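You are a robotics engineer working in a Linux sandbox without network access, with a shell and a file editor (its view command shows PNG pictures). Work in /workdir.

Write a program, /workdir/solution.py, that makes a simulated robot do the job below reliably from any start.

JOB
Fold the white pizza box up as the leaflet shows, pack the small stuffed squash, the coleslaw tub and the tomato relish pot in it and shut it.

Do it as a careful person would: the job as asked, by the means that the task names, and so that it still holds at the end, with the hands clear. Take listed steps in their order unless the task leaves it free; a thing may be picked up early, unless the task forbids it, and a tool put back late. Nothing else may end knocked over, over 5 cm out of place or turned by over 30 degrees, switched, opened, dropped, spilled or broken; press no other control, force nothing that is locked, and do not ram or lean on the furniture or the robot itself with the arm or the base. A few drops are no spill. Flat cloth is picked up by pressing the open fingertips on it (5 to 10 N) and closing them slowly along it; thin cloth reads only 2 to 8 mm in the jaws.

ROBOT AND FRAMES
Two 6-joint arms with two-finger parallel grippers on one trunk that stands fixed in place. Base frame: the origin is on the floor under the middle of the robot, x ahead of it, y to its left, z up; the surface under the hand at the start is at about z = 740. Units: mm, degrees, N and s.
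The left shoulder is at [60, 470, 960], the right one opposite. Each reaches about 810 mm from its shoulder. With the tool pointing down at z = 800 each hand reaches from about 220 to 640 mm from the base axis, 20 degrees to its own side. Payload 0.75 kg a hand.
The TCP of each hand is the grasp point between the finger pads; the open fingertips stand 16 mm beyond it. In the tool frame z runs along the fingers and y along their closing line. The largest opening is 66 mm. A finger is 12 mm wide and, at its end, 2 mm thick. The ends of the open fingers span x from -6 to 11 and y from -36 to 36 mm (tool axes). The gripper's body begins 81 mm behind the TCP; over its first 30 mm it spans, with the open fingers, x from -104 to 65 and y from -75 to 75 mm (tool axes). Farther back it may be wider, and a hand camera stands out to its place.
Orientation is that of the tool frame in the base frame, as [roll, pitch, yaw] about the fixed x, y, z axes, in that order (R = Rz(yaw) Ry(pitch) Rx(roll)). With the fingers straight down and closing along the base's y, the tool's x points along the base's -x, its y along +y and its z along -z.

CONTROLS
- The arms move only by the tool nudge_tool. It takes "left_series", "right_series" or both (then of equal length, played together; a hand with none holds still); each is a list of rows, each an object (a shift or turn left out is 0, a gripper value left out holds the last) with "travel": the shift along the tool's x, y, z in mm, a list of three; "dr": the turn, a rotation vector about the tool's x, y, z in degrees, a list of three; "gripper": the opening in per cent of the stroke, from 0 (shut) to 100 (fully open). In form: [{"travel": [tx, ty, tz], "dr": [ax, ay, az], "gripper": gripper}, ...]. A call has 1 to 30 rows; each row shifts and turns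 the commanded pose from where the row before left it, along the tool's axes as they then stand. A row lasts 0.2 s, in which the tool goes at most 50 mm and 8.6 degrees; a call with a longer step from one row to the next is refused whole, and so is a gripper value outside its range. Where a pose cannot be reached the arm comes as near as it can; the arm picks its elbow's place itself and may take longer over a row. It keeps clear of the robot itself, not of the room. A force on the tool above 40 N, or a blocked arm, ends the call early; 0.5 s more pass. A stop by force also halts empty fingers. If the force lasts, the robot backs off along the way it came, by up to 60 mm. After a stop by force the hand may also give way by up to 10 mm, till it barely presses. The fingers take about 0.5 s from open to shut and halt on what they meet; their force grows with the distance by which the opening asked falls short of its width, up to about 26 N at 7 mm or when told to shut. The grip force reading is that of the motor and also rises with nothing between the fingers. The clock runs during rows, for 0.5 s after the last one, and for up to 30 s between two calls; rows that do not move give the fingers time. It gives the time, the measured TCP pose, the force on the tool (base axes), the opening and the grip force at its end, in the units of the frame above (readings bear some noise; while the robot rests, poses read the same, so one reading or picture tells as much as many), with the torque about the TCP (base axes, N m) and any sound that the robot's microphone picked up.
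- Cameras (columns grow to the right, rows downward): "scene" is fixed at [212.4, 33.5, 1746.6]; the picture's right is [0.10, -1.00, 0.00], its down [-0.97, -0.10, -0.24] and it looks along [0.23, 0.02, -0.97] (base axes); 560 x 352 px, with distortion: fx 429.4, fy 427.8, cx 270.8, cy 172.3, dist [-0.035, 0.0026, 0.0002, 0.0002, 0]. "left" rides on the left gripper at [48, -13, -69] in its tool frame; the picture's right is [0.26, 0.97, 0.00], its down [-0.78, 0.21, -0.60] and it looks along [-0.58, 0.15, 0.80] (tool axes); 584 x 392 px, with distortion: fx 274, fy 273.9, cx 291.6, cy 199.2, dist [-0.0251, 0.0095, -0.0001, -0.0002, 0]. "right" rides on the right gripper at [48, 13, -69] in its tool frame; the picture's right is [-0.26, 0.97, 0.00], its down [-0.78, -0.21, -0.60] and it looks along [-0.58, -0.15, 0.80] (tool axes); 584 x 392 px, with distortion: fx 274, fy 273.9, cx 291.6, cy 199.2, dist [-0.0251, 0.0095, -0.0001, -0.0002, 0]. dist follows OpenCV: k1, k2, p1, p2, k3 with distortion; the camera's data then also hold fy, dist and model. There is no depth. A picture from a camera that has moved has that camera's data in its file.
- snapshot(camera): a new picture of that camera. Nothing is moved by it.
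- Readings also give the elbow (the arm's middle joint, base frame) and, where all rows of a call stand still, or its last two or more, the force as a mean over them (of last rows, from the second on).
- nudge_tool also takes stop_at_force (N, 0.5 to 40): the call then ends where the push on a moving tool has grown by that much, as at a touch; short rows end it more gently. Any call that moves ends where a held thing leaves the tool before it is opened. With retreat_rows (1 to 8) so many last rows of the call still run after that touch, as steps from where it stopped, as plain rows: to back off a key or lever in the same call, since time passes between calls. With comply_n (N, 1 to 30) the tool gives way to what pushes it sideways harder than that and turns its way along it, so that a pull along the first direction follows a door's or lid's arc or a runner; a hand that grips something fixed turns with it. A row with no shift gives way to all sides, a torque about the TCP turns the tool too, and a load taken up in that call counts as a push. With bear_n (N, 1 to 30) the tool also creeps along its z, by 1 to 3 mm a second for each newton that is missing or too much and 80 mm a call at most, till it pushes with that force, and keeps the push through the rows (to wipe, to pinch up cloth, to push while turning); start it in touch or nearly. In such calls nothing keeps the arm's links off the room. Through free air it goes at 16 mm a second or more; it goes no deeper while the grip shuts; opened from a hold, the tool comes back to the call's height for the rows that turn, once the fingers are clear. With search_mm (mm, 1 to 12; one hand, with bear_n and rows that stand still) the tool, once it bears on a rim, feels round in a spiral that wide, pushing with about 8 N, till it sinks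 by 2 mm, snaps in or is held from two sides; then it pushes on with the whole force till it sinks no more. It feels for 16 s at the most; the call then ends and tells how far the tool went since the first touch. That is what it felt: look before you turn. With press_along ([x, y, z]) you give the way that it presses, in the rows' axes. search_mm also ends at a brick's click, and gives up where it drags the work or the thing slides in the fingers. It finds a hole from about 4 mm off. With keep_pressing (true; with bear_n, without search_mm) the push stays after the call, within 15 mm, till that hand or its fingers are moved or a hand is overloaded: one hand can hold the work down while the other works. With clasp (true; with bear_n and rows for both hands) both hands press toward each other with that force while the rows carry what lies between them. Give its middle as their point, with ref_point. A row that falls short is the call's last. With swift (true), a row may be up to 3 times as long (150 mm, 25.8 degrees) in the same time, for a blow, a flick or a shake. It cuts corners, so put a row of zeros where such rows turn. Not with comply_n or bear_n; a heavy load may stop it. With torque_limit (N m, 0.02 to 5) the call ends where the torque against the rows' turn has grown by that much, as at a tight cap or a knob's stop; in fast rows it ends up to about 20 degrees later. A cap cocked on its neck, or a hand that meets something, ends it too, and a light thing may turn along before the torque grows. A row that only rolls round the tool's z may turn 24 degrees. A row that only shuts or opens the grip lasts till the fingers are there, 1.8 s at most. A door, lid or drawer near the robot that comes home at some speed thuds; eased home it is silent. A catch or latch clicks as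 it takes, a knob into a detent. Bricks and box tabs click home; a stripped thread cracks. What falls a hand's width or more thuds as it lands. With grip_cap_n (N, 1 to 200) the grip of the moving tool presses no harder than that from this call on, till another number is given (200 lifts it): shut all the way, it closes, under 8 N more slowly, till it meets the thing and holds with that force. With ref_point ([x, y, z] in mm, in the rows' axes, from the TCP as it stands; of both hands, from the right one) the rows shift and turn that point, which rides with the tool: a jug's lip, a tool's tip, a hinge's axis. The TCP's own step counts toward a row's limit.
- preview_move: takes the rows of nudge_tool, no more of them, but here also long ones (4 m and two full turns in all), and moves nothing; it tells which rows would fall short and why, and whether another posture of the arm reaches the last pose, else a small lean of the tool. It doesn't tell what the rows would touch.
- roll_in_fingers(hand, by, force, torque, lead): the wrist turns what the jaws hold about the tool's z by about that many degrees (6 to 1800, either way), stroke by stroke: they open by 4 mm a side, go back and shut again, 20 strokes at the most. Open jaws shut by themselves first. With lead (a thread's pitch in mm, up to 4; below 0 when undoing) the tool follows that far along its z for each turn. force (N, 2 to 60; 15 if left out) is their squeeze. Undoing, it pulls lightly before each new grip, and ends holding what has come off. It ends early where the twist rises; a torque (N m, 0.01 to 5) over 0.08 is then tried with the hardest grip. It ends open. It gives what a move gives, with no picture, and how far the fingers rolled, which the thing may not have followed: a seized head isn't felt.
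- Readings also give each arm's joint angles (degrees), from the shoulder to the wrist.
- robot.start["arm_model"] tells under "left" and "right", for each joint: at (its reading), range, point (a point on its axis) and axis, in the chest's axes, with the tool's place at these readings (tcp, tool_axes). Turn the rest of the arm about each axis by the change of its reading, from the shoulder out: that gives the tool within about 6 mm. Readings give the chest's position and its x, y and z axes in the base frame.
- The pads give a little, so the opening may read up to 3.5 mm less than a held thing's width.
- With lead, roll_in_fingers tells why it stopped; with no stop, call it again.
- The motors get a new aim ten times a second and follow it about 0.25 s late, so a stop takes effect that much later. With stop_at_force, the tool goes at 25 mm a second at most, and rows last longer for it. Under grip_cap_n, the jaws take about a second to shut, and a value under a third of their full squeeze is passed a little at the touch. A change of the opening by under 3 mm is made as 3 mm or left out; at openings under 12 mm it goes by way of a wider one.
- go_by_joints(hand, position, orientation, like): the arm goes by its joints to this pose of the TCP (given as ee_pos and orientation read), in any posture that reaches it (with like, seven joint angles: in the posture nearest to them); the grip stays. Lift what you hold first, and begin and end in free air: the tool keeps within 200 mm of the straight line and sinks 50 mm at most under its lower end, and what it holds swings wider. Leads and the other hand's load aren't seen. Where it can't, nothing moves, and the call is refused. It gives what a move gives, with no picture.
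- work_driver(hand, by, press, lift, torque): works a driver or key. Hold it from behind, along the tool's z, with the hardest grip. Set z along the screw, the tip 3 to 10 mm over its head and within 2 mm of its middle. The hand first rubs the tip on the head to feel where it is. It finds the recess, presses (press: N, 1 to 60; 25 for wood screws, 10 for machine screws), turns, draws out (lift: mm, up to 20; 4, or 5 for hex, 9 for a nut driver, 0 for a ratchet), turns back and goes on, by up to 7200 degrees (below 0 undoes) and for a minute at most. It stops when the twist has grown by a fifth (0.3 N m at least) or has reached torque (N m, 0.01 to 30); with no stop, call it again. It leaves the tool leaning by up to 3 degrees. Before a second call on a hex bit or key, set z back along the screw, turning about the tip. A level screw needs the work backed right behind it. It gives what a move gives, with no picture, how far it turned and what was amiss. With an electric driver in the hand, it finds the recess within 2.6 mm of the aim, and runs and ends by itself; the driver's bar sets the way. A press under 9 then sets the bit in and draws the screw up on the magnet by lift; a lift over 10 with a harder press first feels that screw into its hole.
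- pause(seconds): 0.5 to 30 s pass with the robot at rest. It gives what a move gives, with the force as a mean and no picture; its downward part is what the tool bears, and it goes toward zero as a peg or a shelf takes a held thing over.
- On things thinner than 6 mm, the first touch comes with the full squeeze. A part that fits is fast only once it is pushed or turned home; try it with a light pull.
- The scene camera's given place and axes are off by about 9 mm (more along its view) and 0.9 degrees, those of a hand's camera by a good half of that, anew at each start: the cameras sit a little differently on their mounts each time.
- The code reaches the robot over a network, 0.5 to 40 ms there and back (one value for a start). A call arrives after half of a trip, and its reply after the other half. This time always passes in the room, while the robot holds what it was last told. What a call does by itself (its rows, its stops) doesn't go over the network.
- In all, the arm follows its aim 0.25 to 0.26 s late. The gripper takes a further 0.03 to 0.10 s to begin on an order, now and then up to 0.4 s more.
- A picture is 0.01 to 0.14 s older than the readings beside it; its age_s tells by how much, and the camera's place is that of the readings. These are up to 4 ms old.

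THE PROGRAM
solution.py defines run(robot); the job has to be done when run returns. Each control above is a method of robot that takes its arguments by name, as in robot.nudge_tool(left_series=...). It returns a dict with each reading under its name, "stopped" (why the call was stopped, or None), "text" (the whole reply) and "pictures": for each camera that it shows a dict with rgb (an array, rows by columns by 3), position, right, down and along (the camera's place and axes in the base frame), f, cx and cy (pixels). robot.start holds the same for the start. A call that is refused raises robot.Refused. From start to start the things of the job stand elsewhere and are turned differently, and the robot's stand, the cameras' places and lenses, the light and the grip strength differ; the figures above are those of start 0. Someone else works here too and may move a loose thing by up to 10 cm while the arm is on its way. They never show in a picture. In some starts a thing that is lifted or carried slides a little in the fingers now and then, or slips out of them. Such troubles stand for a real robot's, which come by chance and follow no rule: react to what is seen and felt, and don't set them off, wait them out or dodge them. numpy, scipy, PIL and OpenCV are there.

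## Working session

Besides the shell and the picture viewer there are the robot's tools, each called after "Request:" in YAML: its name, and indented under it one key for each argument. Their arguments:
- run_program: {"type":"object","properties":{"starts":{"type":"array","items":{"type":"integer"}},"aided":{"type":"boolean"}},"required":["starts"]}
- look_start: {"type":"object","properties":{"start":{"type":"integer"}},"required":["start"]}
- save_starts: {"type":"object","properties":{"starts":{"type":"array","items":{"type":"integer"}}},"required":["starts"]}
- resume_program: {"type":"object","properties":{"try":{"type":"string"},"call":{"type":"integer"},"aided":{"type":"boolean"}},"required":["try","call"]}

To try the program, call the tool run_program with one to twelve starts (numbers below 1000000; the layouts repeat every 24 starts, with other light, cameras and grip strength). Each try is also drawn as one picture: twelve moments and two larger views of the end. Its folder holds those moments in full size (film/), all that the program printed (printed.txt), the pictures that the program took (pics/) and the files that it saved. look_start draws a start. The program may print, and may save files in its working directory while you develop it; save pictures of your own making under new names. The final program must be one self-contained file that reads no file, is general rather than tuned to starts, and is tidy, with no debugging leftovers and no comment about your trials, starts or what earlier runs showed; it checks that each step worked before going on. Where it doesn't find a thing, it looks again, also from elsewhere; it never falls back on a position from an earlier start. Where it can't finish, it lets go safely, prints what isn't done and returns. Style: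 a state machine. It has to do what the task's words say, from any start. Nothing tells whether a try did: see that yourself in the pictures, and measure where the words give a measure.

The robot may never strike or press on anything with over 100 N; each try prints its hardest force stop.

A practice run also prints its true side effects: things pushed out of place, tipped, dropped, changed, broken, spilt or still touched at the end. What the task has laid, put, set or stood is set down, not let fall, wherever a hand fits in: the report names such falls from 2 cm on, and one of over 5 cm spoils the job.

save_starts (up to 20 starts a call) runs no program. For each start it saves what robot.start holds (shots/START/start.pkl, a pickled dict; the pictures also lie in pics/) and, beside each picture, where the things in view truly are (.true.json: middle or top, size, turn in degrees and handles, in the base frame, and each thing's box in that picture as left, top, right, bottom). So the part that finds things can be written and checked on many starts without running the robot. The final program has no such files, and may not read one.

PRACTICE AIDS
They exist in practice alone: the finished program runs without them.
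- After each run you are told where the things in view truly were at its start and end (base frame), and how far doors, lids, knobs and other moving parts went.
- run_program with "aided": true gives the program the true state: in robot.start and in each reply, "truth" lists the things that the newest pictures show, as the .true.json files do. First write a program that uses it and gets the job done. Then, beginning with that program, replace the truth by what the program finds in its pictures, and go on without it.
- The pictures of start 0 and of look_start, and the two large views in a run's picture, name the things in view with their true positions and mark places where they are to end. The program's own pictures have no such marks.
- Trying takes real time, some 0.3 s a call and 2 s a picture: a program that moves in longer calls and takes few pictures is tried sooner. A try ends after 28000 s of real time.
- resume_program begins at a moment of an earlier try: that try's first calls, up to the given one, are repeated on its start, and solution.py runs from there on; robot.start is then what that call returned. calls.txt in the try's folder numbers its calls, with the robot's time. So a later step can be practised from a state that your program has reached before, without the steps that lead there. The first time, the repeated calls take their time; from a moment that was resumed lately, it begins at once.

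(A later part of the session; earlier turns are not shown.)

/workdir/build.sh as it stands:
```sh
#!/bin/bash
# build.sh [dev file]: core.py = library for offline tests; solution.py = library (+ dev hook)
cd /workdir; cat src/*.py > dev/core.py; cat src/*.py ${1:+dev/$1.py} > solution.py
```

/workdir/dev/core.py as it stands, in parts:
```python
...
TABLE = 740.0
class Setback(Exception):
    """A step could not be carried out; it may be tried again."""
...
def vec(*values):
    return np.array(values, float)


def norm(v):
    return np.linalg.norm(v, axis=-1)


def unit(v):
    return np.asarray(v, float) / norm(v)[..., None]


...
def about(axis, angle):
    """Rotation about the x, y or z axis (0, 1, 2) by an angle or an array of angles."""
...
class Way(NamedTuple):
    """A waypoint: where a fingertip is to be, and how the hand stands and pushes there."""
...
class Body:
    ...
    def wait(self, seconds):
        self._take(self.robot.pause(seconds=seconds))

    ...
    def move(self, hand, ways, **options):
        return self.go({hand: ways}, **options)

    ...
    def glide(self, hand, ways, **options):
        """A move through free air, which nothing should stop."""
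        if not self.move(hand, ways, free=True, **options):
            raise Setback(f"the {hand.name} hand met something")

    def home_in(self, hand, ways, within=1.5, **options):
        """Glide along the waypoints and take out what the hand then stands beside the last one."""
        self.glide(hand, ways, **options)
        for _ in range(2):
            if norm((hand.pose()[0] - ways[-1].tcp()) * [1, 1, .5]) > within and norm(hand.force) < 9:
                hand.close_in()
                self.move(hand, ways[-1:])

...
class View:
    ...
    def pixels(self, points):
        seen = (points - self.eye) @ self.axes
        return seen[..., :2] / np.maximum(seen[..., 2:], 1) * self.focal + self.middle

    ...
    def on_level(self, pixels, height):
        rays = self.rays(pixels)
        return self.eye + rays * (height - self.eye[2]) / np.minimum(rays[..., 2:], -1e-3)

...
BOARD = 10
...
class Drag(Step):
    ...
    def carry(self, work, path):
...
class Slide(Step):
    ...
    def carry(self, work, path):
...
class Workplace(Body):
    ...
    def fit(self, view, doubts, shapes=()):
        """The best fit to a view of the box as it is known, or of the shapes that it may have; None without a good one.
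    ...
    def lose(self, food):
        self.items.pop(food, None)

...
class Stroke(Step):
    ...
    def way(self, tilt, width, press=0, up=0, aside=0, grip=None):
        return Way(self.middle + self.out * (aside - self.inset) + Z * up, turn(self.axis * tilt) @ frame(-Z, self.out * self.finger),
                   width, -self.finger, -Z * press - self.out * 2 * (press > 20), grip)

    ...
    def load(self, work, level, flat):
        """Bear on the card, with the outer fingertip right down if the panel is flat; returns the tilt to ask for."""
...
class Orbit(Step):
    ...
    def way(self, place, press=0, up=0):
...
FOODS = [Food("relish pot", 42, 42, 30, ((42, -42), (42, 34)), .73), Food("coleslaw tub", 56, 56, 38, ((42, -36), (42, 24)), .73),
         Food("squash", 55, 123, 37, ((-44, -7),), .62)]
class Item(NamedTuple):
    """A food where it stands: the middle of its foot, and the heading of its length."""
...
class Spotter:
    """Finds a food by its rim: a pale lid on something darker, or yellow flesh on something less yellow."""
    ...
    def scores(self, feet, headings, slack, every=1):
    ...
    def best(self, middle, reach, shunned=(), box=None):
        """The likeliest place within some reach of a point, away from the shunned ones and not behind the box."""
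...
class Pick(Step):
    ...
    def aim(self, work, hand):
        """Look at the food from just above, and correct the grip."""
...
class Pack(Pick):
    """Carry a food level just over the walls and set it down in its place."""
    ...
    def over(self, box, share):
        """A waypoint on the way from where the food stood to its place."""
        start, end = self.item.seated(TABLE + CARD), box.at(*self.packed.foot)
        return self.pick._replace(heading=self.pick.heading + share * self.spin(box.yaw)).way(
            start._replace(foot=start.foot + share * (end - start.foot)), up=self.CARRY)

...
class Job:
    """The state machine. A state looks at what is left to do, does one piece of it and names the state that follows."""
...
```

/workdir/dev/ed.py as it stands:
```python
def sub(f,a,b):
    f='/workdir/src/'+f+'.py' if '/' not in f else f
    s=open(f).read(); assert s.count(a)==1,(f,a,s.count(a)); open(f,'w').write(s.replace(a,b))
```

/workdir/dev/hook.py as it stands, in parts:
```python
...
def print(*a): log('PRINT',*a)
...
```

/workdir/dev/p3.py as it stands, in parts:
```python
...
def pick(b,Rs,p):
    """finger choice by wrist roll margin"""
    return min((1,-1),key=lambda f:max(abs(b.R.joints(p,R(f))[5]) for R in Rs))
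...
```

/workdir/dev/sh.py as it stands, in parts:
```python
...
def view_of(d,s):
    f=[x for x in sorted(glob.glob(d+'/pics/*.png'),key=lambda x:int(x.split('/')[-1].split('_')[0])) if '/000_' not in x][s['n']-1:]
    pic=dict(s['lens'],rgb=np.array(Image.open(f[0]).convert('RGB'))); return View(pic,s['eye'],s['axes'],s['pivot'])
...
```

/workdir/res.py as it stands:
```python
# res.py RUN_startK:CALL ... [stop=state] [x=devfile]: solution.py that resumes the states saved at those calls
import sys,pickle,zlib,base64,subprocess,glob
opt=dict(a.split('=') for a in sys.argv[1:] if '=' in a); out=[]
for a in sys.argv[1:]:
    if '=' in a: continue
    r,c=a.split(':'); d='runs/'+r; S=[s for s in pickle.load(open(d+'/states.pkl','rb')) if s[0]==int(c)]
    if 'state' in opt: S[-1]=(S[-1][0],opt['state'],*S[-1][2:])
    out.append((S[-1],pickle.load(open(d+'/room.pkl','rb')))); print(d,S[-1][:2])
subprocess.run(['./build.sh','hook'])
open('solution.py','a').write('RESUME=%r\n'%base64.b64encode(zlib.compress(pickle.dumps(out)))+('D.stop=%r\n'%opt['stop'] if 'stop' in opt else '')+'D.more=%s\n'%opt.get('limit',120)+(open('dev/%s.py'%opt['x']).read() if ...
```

```bash
cd /workdir/dev; cat > rl.py <<'E'
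from core import *
from sh import view_of
import pickle,glob,sys
from PIL import Image
np.set_printoptions(precision=1,suppress=True,linewidth=200)
def rolled(self,item,show=False):
    view, food = self.view, self.food
    ring = np.sign(self.ROUND) * np.abs(self.ROUND) ** (1 - self.POWER) * vec(food.length, food.width, 0) / 2
    skin = np.vstack([ring * size + Z * up for size, up in ((1, 11), (.93, -2), (.7, -13), (.4, -18))])
    filling = np.vstack([ring * size + Z * up for size, up in ((.7, 12), (.4, 17))])
    flesh = np.clip(self.tone - THR, -1, 1).astype('f4') * (1 - view.covered)
    out=[]
    for roll, spin in itertools.product((0, 62, -62), range(-12, 13, 3)):
        axes, middle = about(2, item.heading + spin) @ about(0, roll), item.foot + Z * (23 if roll else 18.5)
        hull, top = (cv2.convexHull(np.int32(view.pixels(middle + part @ axes.T))) for part in (skin, filling))
        mask = cv2.fillConvexPoly(np.zeros_like(flesh), hull, 1)
        if unit(view.eye - middle) @ axes[:, 2] > .15:
            cv2.fillConvexPoly(mask, top, 0)
        votes = cv2.matchTemplate(np.pad(flesh, 25), mask, cv2.TM_CCORR)
        _, vote, _, shift = cv2.minMaxLoc(votes)
        at = view.on_level(view.pixels(middle) + shift - 25, middle[2])
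        out.append((vote, roll, spin, at, vote/max(mask.sum(),1), mask, shift))
    return out,flesh
THR=float(sys.argv[1]) if sys.argv[1:] else 2.2
ims=[]
for f in sorted(glob.glob('../runs/10[158]_*/spots.pkl')+glob.glob('../runs/099_*/spots.pkl')):
    d=f.rsplit('/',1)[0]
    for s in pickle.load(open(f,'rb')):
        if s['food']!='squash' or s['cam']=='scene' or not s['truth']: continue
        t=s['truth'][0]; c=vec(*t['centre'])
        if norm(c-s['eye'])>260: continue
        v=view_of(d,s); sp=Spotter(v,FOODS[2]); it=sp.best(vec(*c[:2],750),120)
        o,flesh=rolled(sp,it)
        b=[max((x for x in o if x[1]==r),key=lambda x:x[0]) for r in (0,62,-62)]; w=max(b,key=lambda x:x[0])
        print(d[8:],s['n'],'tilt',t.get('tilt'),'sc %.2f'%it.score,'z %.0f'%it.foot[2],' '.join('%5.0f(%.2f)'%(x[0],x[4]) for x in b),'roll',w[1],'spin',w[2],'err',(w[3]-c)[:2]@about(2,it.heading)[:2,:2], '<<<' if bool(w[1])!=(t.get('tilt',0)>30) else '')
        if t.get('tilt',0)>30 and len(ims)<6 or len(ims)<3:
            m=np.roll(w[5],(w[6][1]-25,w[6][0]-25),(0,1)); im=v.rgb.copy(); im[flesh>0]=im[flesh>0]//2+[0,0,120]; im[cv2.Canny(np.uint8(m*255),9,99)>0]=255; ims.append(im[::-1,::-1])
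Image.fromarray(np.vstack([np.hstack(ims[:3]),np.hstack(ims[3:6])])).save('../v/m.png')
E
python3 rl.py | cut -c1-170
```

```text
099_start0 125 tilt 0 sc 1.00 z 755  8259(0.93)  6654(0.73)  4940(0.54) roll 0 spin 0 err [ 1.5 -1.3] 
099_start16 124 tilt 0 sc 0.98 z 756  7171(0.84)  3988(0.46)  6278(0.71) roll 0 spin 0 err [-1.1  5.4] 
099_start19 119 tilt 0 sc 0.98 z 752  7831(0.98)  5774(0.72)  5113(0.61) roll 0 spin 0 err [-0.8 -2.8] 
099_start20 137 tilt 0 sc 0.87 z 750  7137(0.92)  5634(0.71)  4296(0.55) roll 0 spin 0 err [-7.6 10.1] 
099_start21 131 tilt 0 sc 0.99 z 758  6338(0.91)  4741(0.66)  3245(0.45) roll 0 spin 0 err [-3.  -1.6] 
099_start23 162 tilt 0 sc 0.97 z 753  6708(0.96)  4829(0.68)  3495(0.49) roll 0 spin 0 err [-8.9 -2.6] 
099_start27 127 tilt 0 sc 1.00 z 755  8048(0.97)  5348(0.62)  6798(0.79) roll 0 spin 0 err [0.4 3.9] 
099_start32 153 tilt 0 sc 0.99 z 752  7005(0.97)  5430(0.72)  3915(0.53) roll 0 spin 0 err [-2.2  0.2] 
099_start33 124 tilt 0 sc 0.78 z 753  5299(0.76)  3813(0.54)  2759(0.39) roll 0 spin 0 err [-5.2 -2. ] 
099_start37 116 tilt 0 sc 0.99 z 755  6793(0.79)  5300(0.61)  3528(0.40) roll 0 spin 0 err [-3.8 -2. ] 
099_start46 141 tilt 0 sc 0.82 z 754  5236(0.86)  4102(0.66)  3263(0.46) roll 0 spin 0 err [-10.5   7.1] 
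099_start6 125 tilt 0 sc 0.84 z 752  5224(0.87)  4151(0.67)  2934(0.39) roll 0 spin 0 err [-6.2 -0.1] 
101_start11 126 tilt 0 sc 0.79 z 751  5518(0.82)  3572(0.47)  3889(0.58) roll 0 spin 0 err [ 9.4 -6.2] 
101_start11 127 tilt 0 sc 0.97 z 755  8584(0.98)  6808(0.75)  4772(0.53) roll 0 spin 0 err [-9.2  4. ] 
101_start13 124 tilt 0 sc 1.00 z 754  7375(0.93)  5865(0.73)  4542(0.57) roll 0 spin 0 err [-2.6 -1.8] 
101_start14 121 tilt 0 sc 0.99 z 756  9080(0.97)  5528(0.57)  7415(0.77) roll 0 spin 0 err [2.  0.3] 
101_start2 119 tilt 0 sc 0.93 z 753  3996(0.45)  3143(0.35)  1392(0.15) roll 0 spin 0 err [-6.   3.1] 
101_start20 130 tilt 0 sc 1.00 z 749  7993(0.99)  6409(0.77)  5346(0.63) roll 0 spin 0 err [-6.   4.7] 
101_start22 153 tilt 0 sc 0.90 z 754  4207(0.86)  3304(0.64)  3179(0.51) roll 0 spin 0 err [-12.5   5. ] 
101_start22 156 tilt 0 sc 0.87 z 751  4497(0.88)  3472(0.66)  2900(0.48) roll 0 spin 0 err [-10.3   4.8] 
101_start23 159 tilt 0 sc 0.99 z 752  6973(0.96)  5166(0.69)  3475(0.46) roll 0 spin 0 err [-11.8  -1. ] 
101_start27 131 tilt 0 sc 1.00 z 755  7753(0.98)  4988(0.60)  6808(0.82) roll 0 spin 0 err [0.5 3.4] 
101_start4 138 tilt 0 sc 0.99 z 750  6381(0.99)  5229(0.77)  4018(0.60) roll 0 spin 0 err [-6.9  3.4] 
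101_start5 117 tilt 0 sc 0.99 z 752  7975(0.98)  4745(0.57)  6455(0.77) roll 0 spin 0 err [-4.1  3.1] 
101_start50 126 tilt 0 sc 0.94 z 752  5466(0.82)  4363(0.64)  3064(0.43) roll 0 spin 0 err [-7.8  4.7] 
101_start8 136 tilt 0 sc 0.99 z 753  7754(0.96)  4540(0.53)  5451(0.66) roll 0 spin 0 err [2.7 0.3] 
105_start75 123 tilt 0 sc 1.00 z 756  8190(0.92)  6416(0.71)  4631(0.52) roll 0 spin 0 err [-6.  -3.7] 
105_start76 119 tilt 0 sc 0.99 z 755  6532(0.90)  4978(0.67)  3555(0.49) roll 0 spin 0 err [-4.4  0.1] 
105_start79 165 tilt 0 sc 0.99 z 758  7421(0.93)  5624(0.69)  4173(0.51) roll 0 spin 0 err [ 3.7 -3.4] 
105_start80 155 tilt 0 sc 1.00 z 757  6930(0.95)  4447(0.60)  5694(0.76) roll 0 spin 0 err [0.7 0.4] 
105_start81 125 tilt 0 sc 0.98 z 752  8444(0.96)  6180(0.70)  4791(0.54) roll 0 spin 0 err [-3.7 -1. ] 
105_start84 126 tilt 0 sc 0.93 z 751  5403(0.85)  4359(0.67)  3071(0.46) roll 0 spin 0 err [-7.2  3.5] 
105_start85 118 tilt 0 sc 0.99 z 753  6996(0.98)  5696(0.77)  4218(0.58) roll 0 spin 0 err [-2.8  1. ] 
105_start89 128 tilt 0 sc 0.99 z 756  8500(0.92)  5960(0.66)  5180(0.56) roll 0 spin 0 err [-2.9 -7.7] 
105_start90 119 tilt 0 sc 0.96 z 752  6437(0.95)  5007(0.70)  4639(0.65) roll 0 spin 0 err [-3.5 -1.6] 
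105_start90 120 tilt 0 sc 0.82 z 755  7734(0.88)  5920(0.67)  5701(0.63) roll 0 spin 0 err [-1.7 -0.6] 
105_start92 125 tilt 0 sc 0.97 z 750  7309(0.95)  5595(0.72)  5017(0.63) roll 0 spin 0 err [-6.3  6.2] 
105_start95 126 tilt 0 sc 0.98 z 754  5756(0.90)  4454(0.68)  3361(0.49) roll 0 spin 0 err [-8.4  0.5] 
108_start100 117 tilt 0 sc 0.99 z 752  7428(0.98)  5867(0.76)  4402(0.56) roll 0 spin 0 err [-7.4  0.2] 
108_start102 117 tilt 0 sc 0.85 z 753  7795(0.88)  5893(0.65)  4377(0.49) roll 0 spin 0 err [-7.1 -1.7] 
108_start104 127 tilt 0 sc 0.99 z 754  7082(0.98)  5617(0.75)  4394(0.59) roll 0 spin 0 err [-1.7 -0.8] 
108_start105 119 tilt 0 sc 0.84 z 752  5518(0.86)  4069(0.62)  3088(0.42) roll 0 spin 0 err [-3.2 -0.8] 
108_start109 119 tilt 0 sc 1.00 z 754  8064(0.98)  6242(0.75)  5236(0.61) roll 0 spin 0 err [-4.5  0.3] 
108_start111 127 tilt 0 sc 0.99 z 758  7615(0.89)  4228(0.49)  5974(0.69) roll 0 spin 0 err [1.2 4.4] 
108_start113 123 tilt 0 sc 0.99 z 758  5886(0.90)  4467(0.64)  3089(0.46) roll 0 spin 0 err [11.5 -6.8] 
108_start116 117 tilt 0 sc 0.99 z 751  8779(0.95)  7025(0.75)  6516(0.68) roll 0 spin -3 err [-6.3  6.4] 
108_start118 143 tilt 0 sc 0.89 z 752  5942(0.91)  4406(0.66)  3586(0.54) roll 0 spin 0 err [-5.9  3.5] 
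108_start119 124 tilt 0 sc 0.99 z 753  5843(0.97)  4424(0.71)  3465(0.55) roll 0 spin 0 err [-6.9  0.2] 
108_start97 138 tilt 0 sc 0.41 z 750  4174(0.91)  3514(0.65)  2983(0.64) roll 0 spin 9 err [ 4.6 -7.8] 
108_start97 147 tilt 0 sc 0.82 z 752  4220(0.84)  3141(0.54)  2757(0.49) roll 0 spin 0 err [-2.  -7.1] 
108_start97 148 tilt 0 sc 0.99 z 756  7272(0.98)  5493(0.73)  4646(0.59) roll 0 spin 0 err [-2.4 -5.3] 
108_start99 118 tilt 0 sc 0.99 z 756  6801(0.99)  4504(0.62)  5405(0.76) roll 0 spin 0 err [2.7 3.5] 
108_start99 120 tilt 63 sc 0.62 z 732  2998(0.55)  6300(0.99)  3492(0.62) roll 62 spin 0 err [-1.6  0.6] 
108_start99 122 tilt 63 sc 0.53 z 740  2509(0.55)  5178(0.96)  2920(0.62) roll 62 spin 3 err [-12.4   1.1] 
108_start99 131 tilt 63 sc 0.57 z 735  2779(0.60)  5305(0.96)  3744(0.77) roll 62 spin -3 err [-15.6   2. ] 
108_start99 133 tilt 63 sc 0.62 z 740  2544(0.45)  5738(0.97)  4346(0.73) roll 62 spin -3 err [-8.7  5.1] 
108_start99 142 tilt 63 sc 0.47 z 746  2369(0.39)  6050(0.96)  4078(0.64) roll 62 spin 0 err [0.4 5.5] 
108_start99 144 tilt 63 sc 0.56 z 733  2066(0.55)  2737(0.70)  4287(0.97) roll -62 spin -3 err [26.9  0. ] 
108_start99 153 tilt 63 sc 0.64 z 738  2931(0.48)  6100(0.98)  4885(0.78) roll 62 spin 0 err [-7.1  4.1] 
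```

View /workdir/v/m.png

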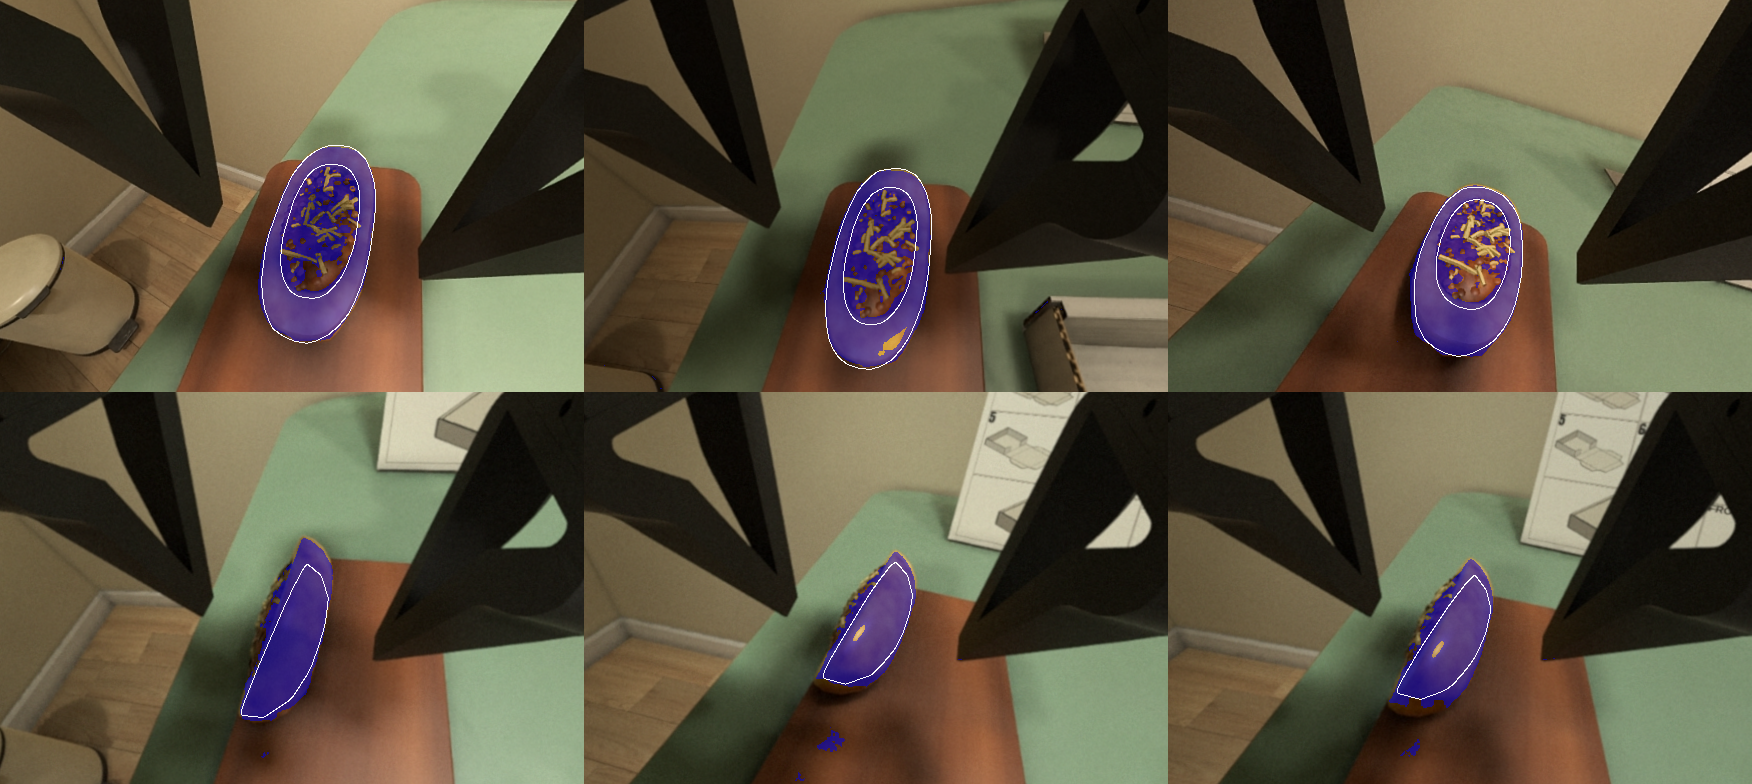

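```bash
cd /workdir/dev; cat > _f.py <<'E'
from ed import sub
sub('i_pack','''    """A food where it stands: the middle of its foot, and the heading of its length."""
    food: Food
    foot: np.ndarray
    heading: float = 0
    score: float = 0
''','''    """A food where it stands: the middle of its foot, the heading of its length, and its roll if it lies on a flank."""
    food: Food
    foot: np.ndarray
    heading: float = 0
    score: float = 0
    roll: float = 0
''')
sub('i_pack','''        return Item(self.food, foot, heading, self.scores(feet, headings, 2.5)[best])
''','''        return Item(self.food, foot, heading, self.scores(feet, headings, 2.5)[best])

    def rolled(self, item):
        """An oblong food anew if the shape of its flesh shows it to lie on a flank."""
        view, flesh = self.view, np.pad(np.clip(self.tone - 2.2, -1, 1) * (1 - self.view.covered), 25).astype("f4")
        rim = np.sign(self.ROUND) * np.abs(self.ROUND) ** (1 - self.POWER) * vec(self.food.length, self.food.width, 0) / 2
        shapes = [np.vstack([rim * size + Z * up for size, up in rings]) for rings in (self.SKIN, self.STUFFING)]
        middle, fits = view.on_level(view.pixels(item.foot + Z * 21), TABLE + BOARD + 21), []
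        for roll, heading in itertools.product((0, 62, -62), item.heading + np.arange(-10, 11, 4)):
            axes = about(2, heading) @ about(0, roll)
            skin, stuffing = (cv2.convexHull(np.int32(view.pixels(middle + shape @ axes.T))) for shape in shapes)
            mask = cv2.fillConvexPoly(np.zeros_like(view.covered), skin, 1)
            if unit(view.eye - middle) @ axes[:, 2] > .15:
                cv2.fillConvexPoly(mask, stuffing, 0)
            _, votes, _, shift = cv2.minMaxLoc(cv2.matchTemplate(flesh, mask, cv2.TM_CCORR))
            foot = view.on_level(view.pixels(middle) + shift - 25, middle[2]) - Z * 21
            fits.append((votes, Item(self.food, foot, heading, votes / (mask.sum() + 1), roll)))
        best = max(fits, key=lambda fit: fit[0])[1]
        return best if best.roll and best.score > .7 else item
''')
sub('i_pack','''    POWER = .16
''','''    # The oblong food's rings: their size, and their height above its middle.
    SKIN, STUFFING = ((1, 11), (.93, -2), (.7, -13), (.4, -18)), ((.7, 12), (.4, 17))
    POWER = .16
''')
sub('i_pack','''            raise Setback(f"the {food.name} is not where it was")
''','''            raise Setback(f"the {food.name} is not where it was")
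        if seen.roll:
            self.roll_back(work, hand, seen)
            raise Setback(f"the {food.name} lay on its side")
''')
sub('i_pack','''    def take(self, work, hand):
''','''    def roll_back(self, work, hand, item):
        """With shut fingers, push a food that lies on a flank by its upper rim, so that it drops upright."""
        face, axes = about(2, item.heading) @ Y * -np.sign(item.roll), self.pick.way(item).axes
        ways = [Way(item.foot + face * out + Z * up, axes, 0) for out, up in ((28, 80), (28, 40), (-22, 40), (-22, 80))]
        work.lose(item.food)
        work.home_in(hand, ways[:1], grip_cap_n=200)
        work.glide(hand, ways[1:], step=8)

    def take(self, work, hand):
''')
sub('f_work','''        confirms = item.score''','''        if item.food.oblong and seen.score > 0:
            seen = Spotter(view, item.food).rolled(seen)
        confirms = item.score''')
E
python3 _f.py; cd ..; ./build.sh; cd dev; cat > rl2.py <<'E'
from core import *
from sh import view_of
import pickle,glob,sys,time
np.set_printoptions(precision=1,suppress=True,linewidth=200)
n=0
for f in sorted(glob.glob('../runs/10[158]_*/spots.pkl')+glob.glob('../runs/09[239]_*/spots.pkl')):
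    d=f.rsplit('/',1)[0]
    for s in pickle.load(open(f,'rb')):
        if s['food']!='squash' or s['cam']=='scene' or not s['truth']: continue
        t=s['truth'][0]; c=vec(*t['centre'])
        if norm(c-s['eye'])>260: continue
        v=view_of(d,s); sp=Spotter(v,FOODS[2]); it=sp.best(vec(*c[:2],750),120); t0=time.process_time(); r=sp.rolled(it); n+=1
        if r.roll or t.get('tilt',0)>20: print(d[8:],s['n'],t['tilt'],'%.2f'%r.score,r.roll,'%.0f'%r.heading,'face',about(2,r.heading)@Y*-np.sign(r.roll),'err',r.foot[:2]-c[:2],'%.2fs'%(time.process_time()-t0))
print(n)
E
python3 rl2.py; cd ..; python3 res.py 108_start99:578 stop=tuck_lid
```

```text
108_start99 120 63 0.95 62 172 face [ 0.1  1.  -0. ] err [ 0.9 -4.6] 0.09s
108_start99 122 63 0.94 62 174 face [ 0.1  1.  -0. ] err [ 7.1 -3.7] 0.09s
108_start99 131 63 0.87 62 168 face [ 0.2  1.  -0. ] err [-0.7 -4.4] 0.09s
108_start99 133 63 0.97 62 174 face [ 0.1  1.  -0. ] err [ 1.9 -5. ] 0.09s
108_start99 142 63 0.96 62 172 face [ 0.1  1.  -0. ] err [ 3.3 -4.5] 0.09s
108_start99 144 63 0.90 -62 -2 face [0. 1. 0.] err [12.8 -3. ] 0.09s
108_start99 153 63 0.97 62 174 face [ 0.1  1.  -0. ] err [ 5.8 -4.9] 0.09s
80
runs/108_start99 (578, 'pack')
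```

Request:
resume_program:
  try: "runs/108_start99"
  call: 578
  aided: true

```text
start 99: the program ran to its end; ended at 975 s after 26 calls; force stops 0; side effects: none; picture: runs/110_start99/film.png
truly, at the start (base frame, mm): white pizza box middle [396.0, -74.0, 741.0], turned 169.0 degrees; small stuffed squash middle [539.0, 224.0, 768.0], turned -95.0 degrees; white pizza box inside top [396.0, -76.0, 743.0], turned 169.0 degrees; coleslaw tub middle [420.0, 234.0, 769.0], turned -95.0 degrees; tomato relish pot middle [343.0, 241.0, 765.0], turned -95.0 degrees; white pizza box right side middle [273.0, -50.0, 741.0], turned to 0.0 degrees (shut 90.0, open 0.0); white pizza box front wall middle [418.0, 35.0, 741.0], turned to -0.0 degrees (shut 90.0, open 0.0); white pizza box right front ear middle [294.0, 60.0, 741.0], turned to -0.0 degrees (shut 90.0, open 0.0); white pizza box back wall middle [375.0, -184.0, 741.0], turned to -0.0 degrees (shut 90.0, open 0.0); white pizza box wall top middle [423.0, 62.0, 741.0], turned to -0.0 degrees (shut 90.0, open 0.0); white pizza box right back ear middle [251.0, -159.0, 741.0], turned to 0.0 degrees (shut 90.0, open 0.0); white pizza box inner wall middle [429.0, 89.0, 741.0], turned to -0.0 degrees (shut 90.0, open 0.0); cherry cheese board middle [465.0, 230.0, 745.0], turned -95.0 degrees; white pizza box left side middle [520.0, -99.0, 741.0], turned to 0.0 degrees (shut 90.0, open 0.0); white pizza box left front ear middle [542.0, 12.0, 741.0], turned to -0.0 degrees (shut 90.0, open 0.0); white pizza box left back ear middle [499.0, -207.0, 741.0], turned to 0.0 degrees (shut 90.0, open 0.0)
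truly, at the end (base frame, mm): white pizza box middle [366.0, -20.0, 741.0], turned 175.0 degrees; small stuffed squash middle [318.0, -21.0, 761.0], turned 175.0 degrees; white pizza box inside top [366.0, -21.0, 743.0], turned 175.0 degrees; coleslaw tub middle [408.0, 4.0, 762.0], turned 139.0 degrees; tomato relish pot middle [402.0, -63.0, 758.0], turned -165.0 degrees; white pizza box lid flap middle [354.0, -155.0, 937.0], turned to 100.9 degrees (shut 90.0, open 0.0); checked napkin middle [603.0, -704.0, 760.0], its own corners [[695.0, -662.0, 741.0], [656.0, -754.0, 741.0], [617.0, -821.0, 756.0], [504.0, -583.0, 741.0]], 30% lying open; white pizza box lid middle [354.0, -157.0, 857.0], turned to 30.3 degrees (shut 90.0, open 0.0); cherry cheese board middle [465.0, 230.0, 745.0], turned -95.0 degrees; white pizza box left lid wing middle [466.0, -156.0, 863.0], turned to 40.8 degrees (shut 90.0, open 0.0); white pizza box right lid wing middle [244.0, -136.0, 863.0], turned to 41.5 degrees (shut 90.0, open 0.0)
truly, parts that move: white pizza box right side turns from 90 (shut) to 0 (open) degrees: 0 at the start, 0 to 147.4 on the way, 89.5 at the end; white pizza box front wall turns from 90 (shut) to 0 (open) degrees: -0 at the start, -0.2 to 90.4 on the way, 89.4 at the end; white pizza box right front ear turns from 90 (shut) to 0 (open) degrees: -0 at the start, -26.6 to 125.9 on the way, 89.6 at the end; white pizza box back wall turns from 90 (shut) to 0 (open) degrees: -0 at the start, -0.4 to 87.4 on the way, 47 at the end; white pizza box wall top turns from 90 (shut) to 0 (open) degrees: -0 at the start, -0 to 150.2 on the way, 92.6 at the end; white pizza box right back ear turns from 90 (shut) to 0 (open) degrees: 0 at the start, -26.9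 to 172 on the way, 98.1 at the end; white pizza box inner wall turns from 90 (shut) to 0 (open) degrees: -0 at the start, -2.9 to 104 on the way, 86.6 at the end; white pizza box left side turns from 90 (shut) to 0 (open) degrees: 0 at the start, 0 to 147.8 on the way, 89.5 at the end
```

```bash
cd /workdir; cut -c1-200 runs/110_*/out.txt
```

```text
== pack call 578 t 0 cpu 1 angles ns=90 fs=89 nfe=90 ffe=89 nbe=97 fbe=97 fw=89 wt=85 iw=93 bw=49 l=31 nw=38 fwg=37 fl=100
   579 park:444<find_food l e [-3.6 -1.8 -0.8] tip [-88.2 552.8 249.2] F [3.5 0.9 -0.1] op 66.0/0 ns=90 fs=90 nfe=90 ffe=90 nbe=98 fbe=98 fw=89 wt=93 iw=87 bw=47 l=30 nw=42 fwg=41 fl=101 box 366,-20 -
  SPOT 1 scene squash 0.79 [535.0 251.0 750.0] 174 level 750.0 err [-2.0 -9.0] 8
 STEP Pack {'pick': Grip(side=-1, heading=np.float64(354.5), tilt=0, roll=9), 'place': Grip(side=-1, heading=90, tilt=0, roll=9)} margin 37 at [366.7 -20.1] -5 cpu 0.0
   581 travel:438<aim l e [-1.1 -3.9 -3.8] tip [111.0 271.8 96.1] F [-4.5 2.2 -0.7] op 66.0/0 box 366,-20 -5
  SPOT 2 left squash 0.91 [536.2 255.9 750.0] 169 level 750.0 err [-0.8 -4.1] 2
   583 home_in:416<roll_back l e [1.5 3.2 -1.8] tip [149.8 320.8 88.2] F [-3.4 1.9 1.5] op 0.0/24 box 366,-20 -5
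   584 home_in:420<roll_back l e [-1.1 -3.1 -3.0] tip [147.2 314.4 87.0] F [6.8 -2.2 -1.0] op 0.0/24 box 366,-20 -5
   585 home_in:420<roll_back l e [-0.6 1.4 -1.0] tip [147.8 318.9 89.0] F [6.2 -2.1 -1.6] op 0.0/24 box 366,-20 -5
   586 roll_back:2277<aim l e [-1.2 0.5 -1.9] tip [142.0 268.3 88.1] F [1.4 -1.4 -2.2] op 0.0/24 squash 535,235,768 t0 B[146.1 268.8] box 366,-20 -5
PRINT pack: the squash lay on its side
   587 let_go:455<run l e [2.1 -0.6 1.7] tip [145.3 262.7 191.3] F [5.8 -2.3 0.1] op 66.0/0 box 366,-20 -5
== pack call 587 t 946 cpu 1 angles ns=90 fs=89 nfe=90 ffe=89 nbe=97 fbe=97 fw=89 wt=85 iw=93 bw=49 l=31 nw=38 fwg=37 fl=100
   588 park:444<find_food l e [-0.3 0.4 6.1] tip [-84.7 555.0 256.0] F [4.8 1.4 1.3] op 66.0/0 box 366,-20 -5
  SPOT 3 scene squash 0.76 [539.5 233.5 750.0] 165 level 750.0 err [4.5 -1.5] -8
 STEP Pack {'pick': Grip(side=-1, heading=np.float64(345.0), tilt=21, roll=0), 'place': Grip(side=-1, heading=-90, tilt=21, roll=0)} margin 43 at [366.7 -20.1] -5 cpu 0.0
   590 travel:438<aim l e [-0.0 -5.5 2.7] tip [99.5 271.2 87.6] F [-0.5 1.1 1.5] op 66.0/0 box 366,-20 -5
  SPOT 4 left squash 0.97 [534.7 233.1 754.5] 174 level 750.0 err [-0.3 -1.9] 0
   592 home_in:416<take l e [-0.1 -1.6 0.2] tip [135.4 265.5 59.0] F [-3.5 1.9 1.5] op 66.0/0 box 366,-20 -5
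   593 home_in:420<take l e [2.0 2.5 -0.5] tip [137.4 269.6 58.3] F [-3.1 2.6 0.5] op 66.0/0 box 366,-20 -5
   594 home_in:420<take l e [0.2 -0.3 -1.1] tip [135.6 266.8 57.7] F [4.3 -1.5 -1.8] op 66.0/0 box 366,-20 -5
   595 take:2283<carry_out l e [-0.7 0.6 0.1] tip [147.6 267.4 25.4] F [-3.3 1.3 1.6] op 66.0/0 box 366,-20 -5
   596 take:2284<carry_out l e [1.7 -0.3 0.5] tip [150.0 266.5 25.8] F [-3.4 1.4 1.0] op 55.7/5 box 366,-20 -5
   597 carry:2290<carry_out l e [-2.4 1.2 -5.4] tip [69.7 157.2 74.6] F [3.7 -2.7 -4.3] op 55.7/5 squash 446,133,818 t0 B[66.4 159.4] box 366,-20 -5
  LOOK 5 scene 69 0.79 blur 2.0 moved [0.8 -0.9] 0.1 err [1.5 -1.0] 0.2 rise 2.7 [-0.3 -0.6] wt 85(93)~2.0 iw 93(87)~2.0 nw 39(42)~3.9 fwg 38(41)~2.8 0.5s
   599 carry:2290<carry_out l e [-0.4 2.7 -1.7] tip [-43.5 -6.7 30.3] F [0.8 -0.2 0.3] op 55.7/5 squash 319,-21,775 t0 B[-46.7 -5.1] box 366,-20 -5
   600 carry:2290<set_down l e [-1.4 3.8 -1.4] tip [-44.7 -5.5 17.7] F [-3.7 3.1 2.9] op 55.7/5 squash 318,-20,762 t1 B[-47.8 -4.2] box 366,-20 -5
   601 set_down:2297<carry_out l e [-0.9 1.0 -2.1] tip [-44.2 -8.5 16.9] F [-2.4 3.3 0.5] op 65.8/0 box 366,-20 -5
   602 carry_out:2374<pack l e [0.9 -0.2 -4.1] tip [-42.4 1.1 103.9] F [0.9 -1.0 -2.4] op 65.8/0 box 366,-20 -5
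== pack call 602 t 971 cpu 2 angles ns=90 fs=89 nfe=90 ffe=89 nbe=97 fbe=97 fw=89 wt=85 iw=93 bw=49 l=31 nw=38 fwg=37 fl=100
   603 park:444<check_packing l e [3.8 -1.6 8.3] tip [-80.4 552.7 258.3] F [3.2 0.7 0.8] op 65.8/0 box 366,-20 -5
== tuck_lid call 604 t 975 cpu 3 angles ns=90 fs=89 nfe=90 ffe=89 nbe=97 fbe=97 fw=89 wt=85 iw=93 bw=49 l=31 nw=38 fwg=37 fl=100
END call 604 t 975 cpu 3 ns=90 fs=90 nfe=90 ffe=90 nbe=98 fbe=98 fw=89 wt=93 iw=87 bw=47 l=30 nw=42 fwg=41 fl=101
```

```bash
cd /workdir; cat > dev/x2.py <<'E'

D.drops={'relish pot':[.1,.55,.8],'coleslaw tub':[.1,.55,.8],'squash':[.1,.55,.8]}
Job.PATIENCE=80
_co=Pack.carry_out
def _co2(self,work):
    hand, food, aimed = work.hands[self.side], self.item.food, work.box
    if not D.drops[food.name]: return _co(self,work)
    self.aim(work, hand); self.take(work, hand); s=D.drops[food.name].pop(0)
    self.carry(work, hand, [self.over(aimed, share) for share in (0, s*.5, s*.85)], step=20)
    w=hand.opening
    work.move(hand,[self.over(aimed,s)._replace(width=w,grip=66),self.over(aimed,s+.05)._replace(width=w,grip=66)],step=20); work.wait(1)
    log('DROP',food.name,s,_tr()); work.lose(food); raise Setback('dropped')
Pack.carry_out=_co2
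E
python3 res.py 108_start99:532 stop=tuck_lid x=x2 limit=330
```

```text
runs/108_start99 (532, 'pack')
```

Request:
resume_program:
  try: "runs/108_start99"
  call: 532
  aided: true

```text
start 99: the program ran to its end; ended at 1351 s after 335 calls; force stops 0; side effects: tomato relish pot was let fall 5 cm into its place; picture: runs/111_start99/film.png
truly, at the start (base frame, mm): white pizza box middle [396.0, -74.0, 741.0], turned 169.0 degrees; small stuffed squash middle [539.0, 224.0, 768.0], turned -95.0 degrees; white pizza box inside top [396.0, -76.0, 743.0], turned 169.0 degrees; coleslaw tub middle [420.0, 234.0, 769.0], turned -95.0 degrees; tomato relish pot middle [343.0, 241.0, 765.0], turned -95.0 degrees; white pizza box right side middle [273.0, -50.0, 741.0], turned to 0.0 degrees (shut 90.0, open 0.0); white pizza box front wall middle [418.0, 35.0, 741.0], turned to -0.0 degrees (shut 90.0, open 0.0); white pizza box right front ear middle [294.0, 60.0, 741.0], turned to -0.0 degrees (shut 90.0, open 0.0); white pizza box back wall middle [375.0, -184.0, 741.0], turned to -0.0 degrees (shut 90.0, open 0.0); white pizza box wall top middle [423.0, 62.0, 741.0], turned to -0.0 degrees (shut 90.0, open 0.0); white pizza box right back ear middle [251.0, -159.0, 741.0], turned to 0.0 degrees (shut 90.0, open 0.0); white pizza box inner wall middle [429.0, 89.0, 741.0], turned to -0.0 degrees (shut 90.0, open 0.0); cherry cheese board middle [465.0, 230.0, 745.0], turned -95.0 degrees; white pizza box left side middle [520.0, -99.0, 741.0], turned to 0.0 degrees (shut 90.0, open 0.0); white pizza box left front ear middle [542.0, 12.0, 741.0], turned to -0.0 degrees (shut 90.0, open 0.0); white pizza box left back ear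 middle [499.0, -207.0, 741.0], turned to 0.0 degrees (shut 90.0, open 0.0)
truly, at the end (base frame, mm): white pizza box middle [365.0, -19.0, 741.0], turned 175.0 degrees; small stuffed squash middle [539.0, 224.0, 768.0], turned -95.0 degrees; white pizza box inside top [365.0, -21.0, 743.0], turned 175.0 degrees; coleslaw tub middle [420.0, 234.0, 769.0], turned -95.0 degrees; tomato relish pot middle [383.0, 141.0, 755.0], turned 113.0 degrees; white pizza box lid flap middle [353.0, -157.0, 936.0], turned to 100.9 degrees (shut 90.0, open 0.0); white pizza box lid middle [353.0, -158.0, 856.0], turned to 30.1 degrees (shut 90.0, open 0.0); white pizza box left lid wing middle [465.0, -157.0, 862.0], turned to 40.8 degrees (shut 90.0, open 0.0); white pizza box right lid wing middle [243.0, -137.0, 863.0], turned to 41.5 degrees (shut 90.0, open 0.0); white pizza box back wall middle [356.0, -122.0, 759.0], turned to 46.5 degrees (shut 90.0, open 0.0); white pizza box left back ear middle [433.0, -105.0, 766.0], turned to 97.9 degrees (shut 90.0, open 0.0); white pizza box right back ear middle [284.0, -92.0, 766.0], turned to 98.1 degrees (shut 90.0, open 0.0); white pizza box left side middle [467.0, -28.0, 766.0], turned to 89.5 degrees (shut 90.0, open 0.0); white pizza box right side middle [264.0, -10.0, 766.0], turned to 89.5 degrees (shut 90.0, open 0.0); cherry cheese board middle [465.0, 230.0, 745.0], turned -95.0 degrees; white pizza box wall top middle [373.0, 64.0, 790.0], turned to 92.6 degrees (shut 90.0, open 0.0)
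truly, parts that move: white pizza box right side turns from 90 (shut) to 0 (open) degrees: 0 at the start, 0 to 147.4 on the way, 89.5 at the end; white pizza box front wall turns from 90 (shut) to 0 (open) degrees: -0 at the start, -0.2 to 90.4 on the way, 89.4 at the end; white pizza box right front ear turns from 90 (shut) to 0 (open) degrees: -0 at the start, -26.6 to 125.9 on the way, 89.6 at the end; white pizza box back wall turns from 90 (shut) to 0 (open) degrees: -0 at the start, -0.4 to 87.4 on the way, 46.5 at the end; white pizza box wall top turns from 90 (shut) to 0 (open) degrees: -0 at the start, -0 to 150.2 on the way, 92.6 at the end; white pizza box right back ear turns from 90 (shut) to 0 (open) degrees: 0 at the start, -26.9 to 172 on the way, 98.1 at the end; white pizza box inner wall turns from 90 (shut) to 0 (open) degrees: -0 at the start, -2.9 to 104 on the way, 86.6 at the end; white pizza box left side turns from 90 (shut) to 0 (open) degrees: 0 at the start, 0 to 147.8 on the way, 89.5 at the end
```

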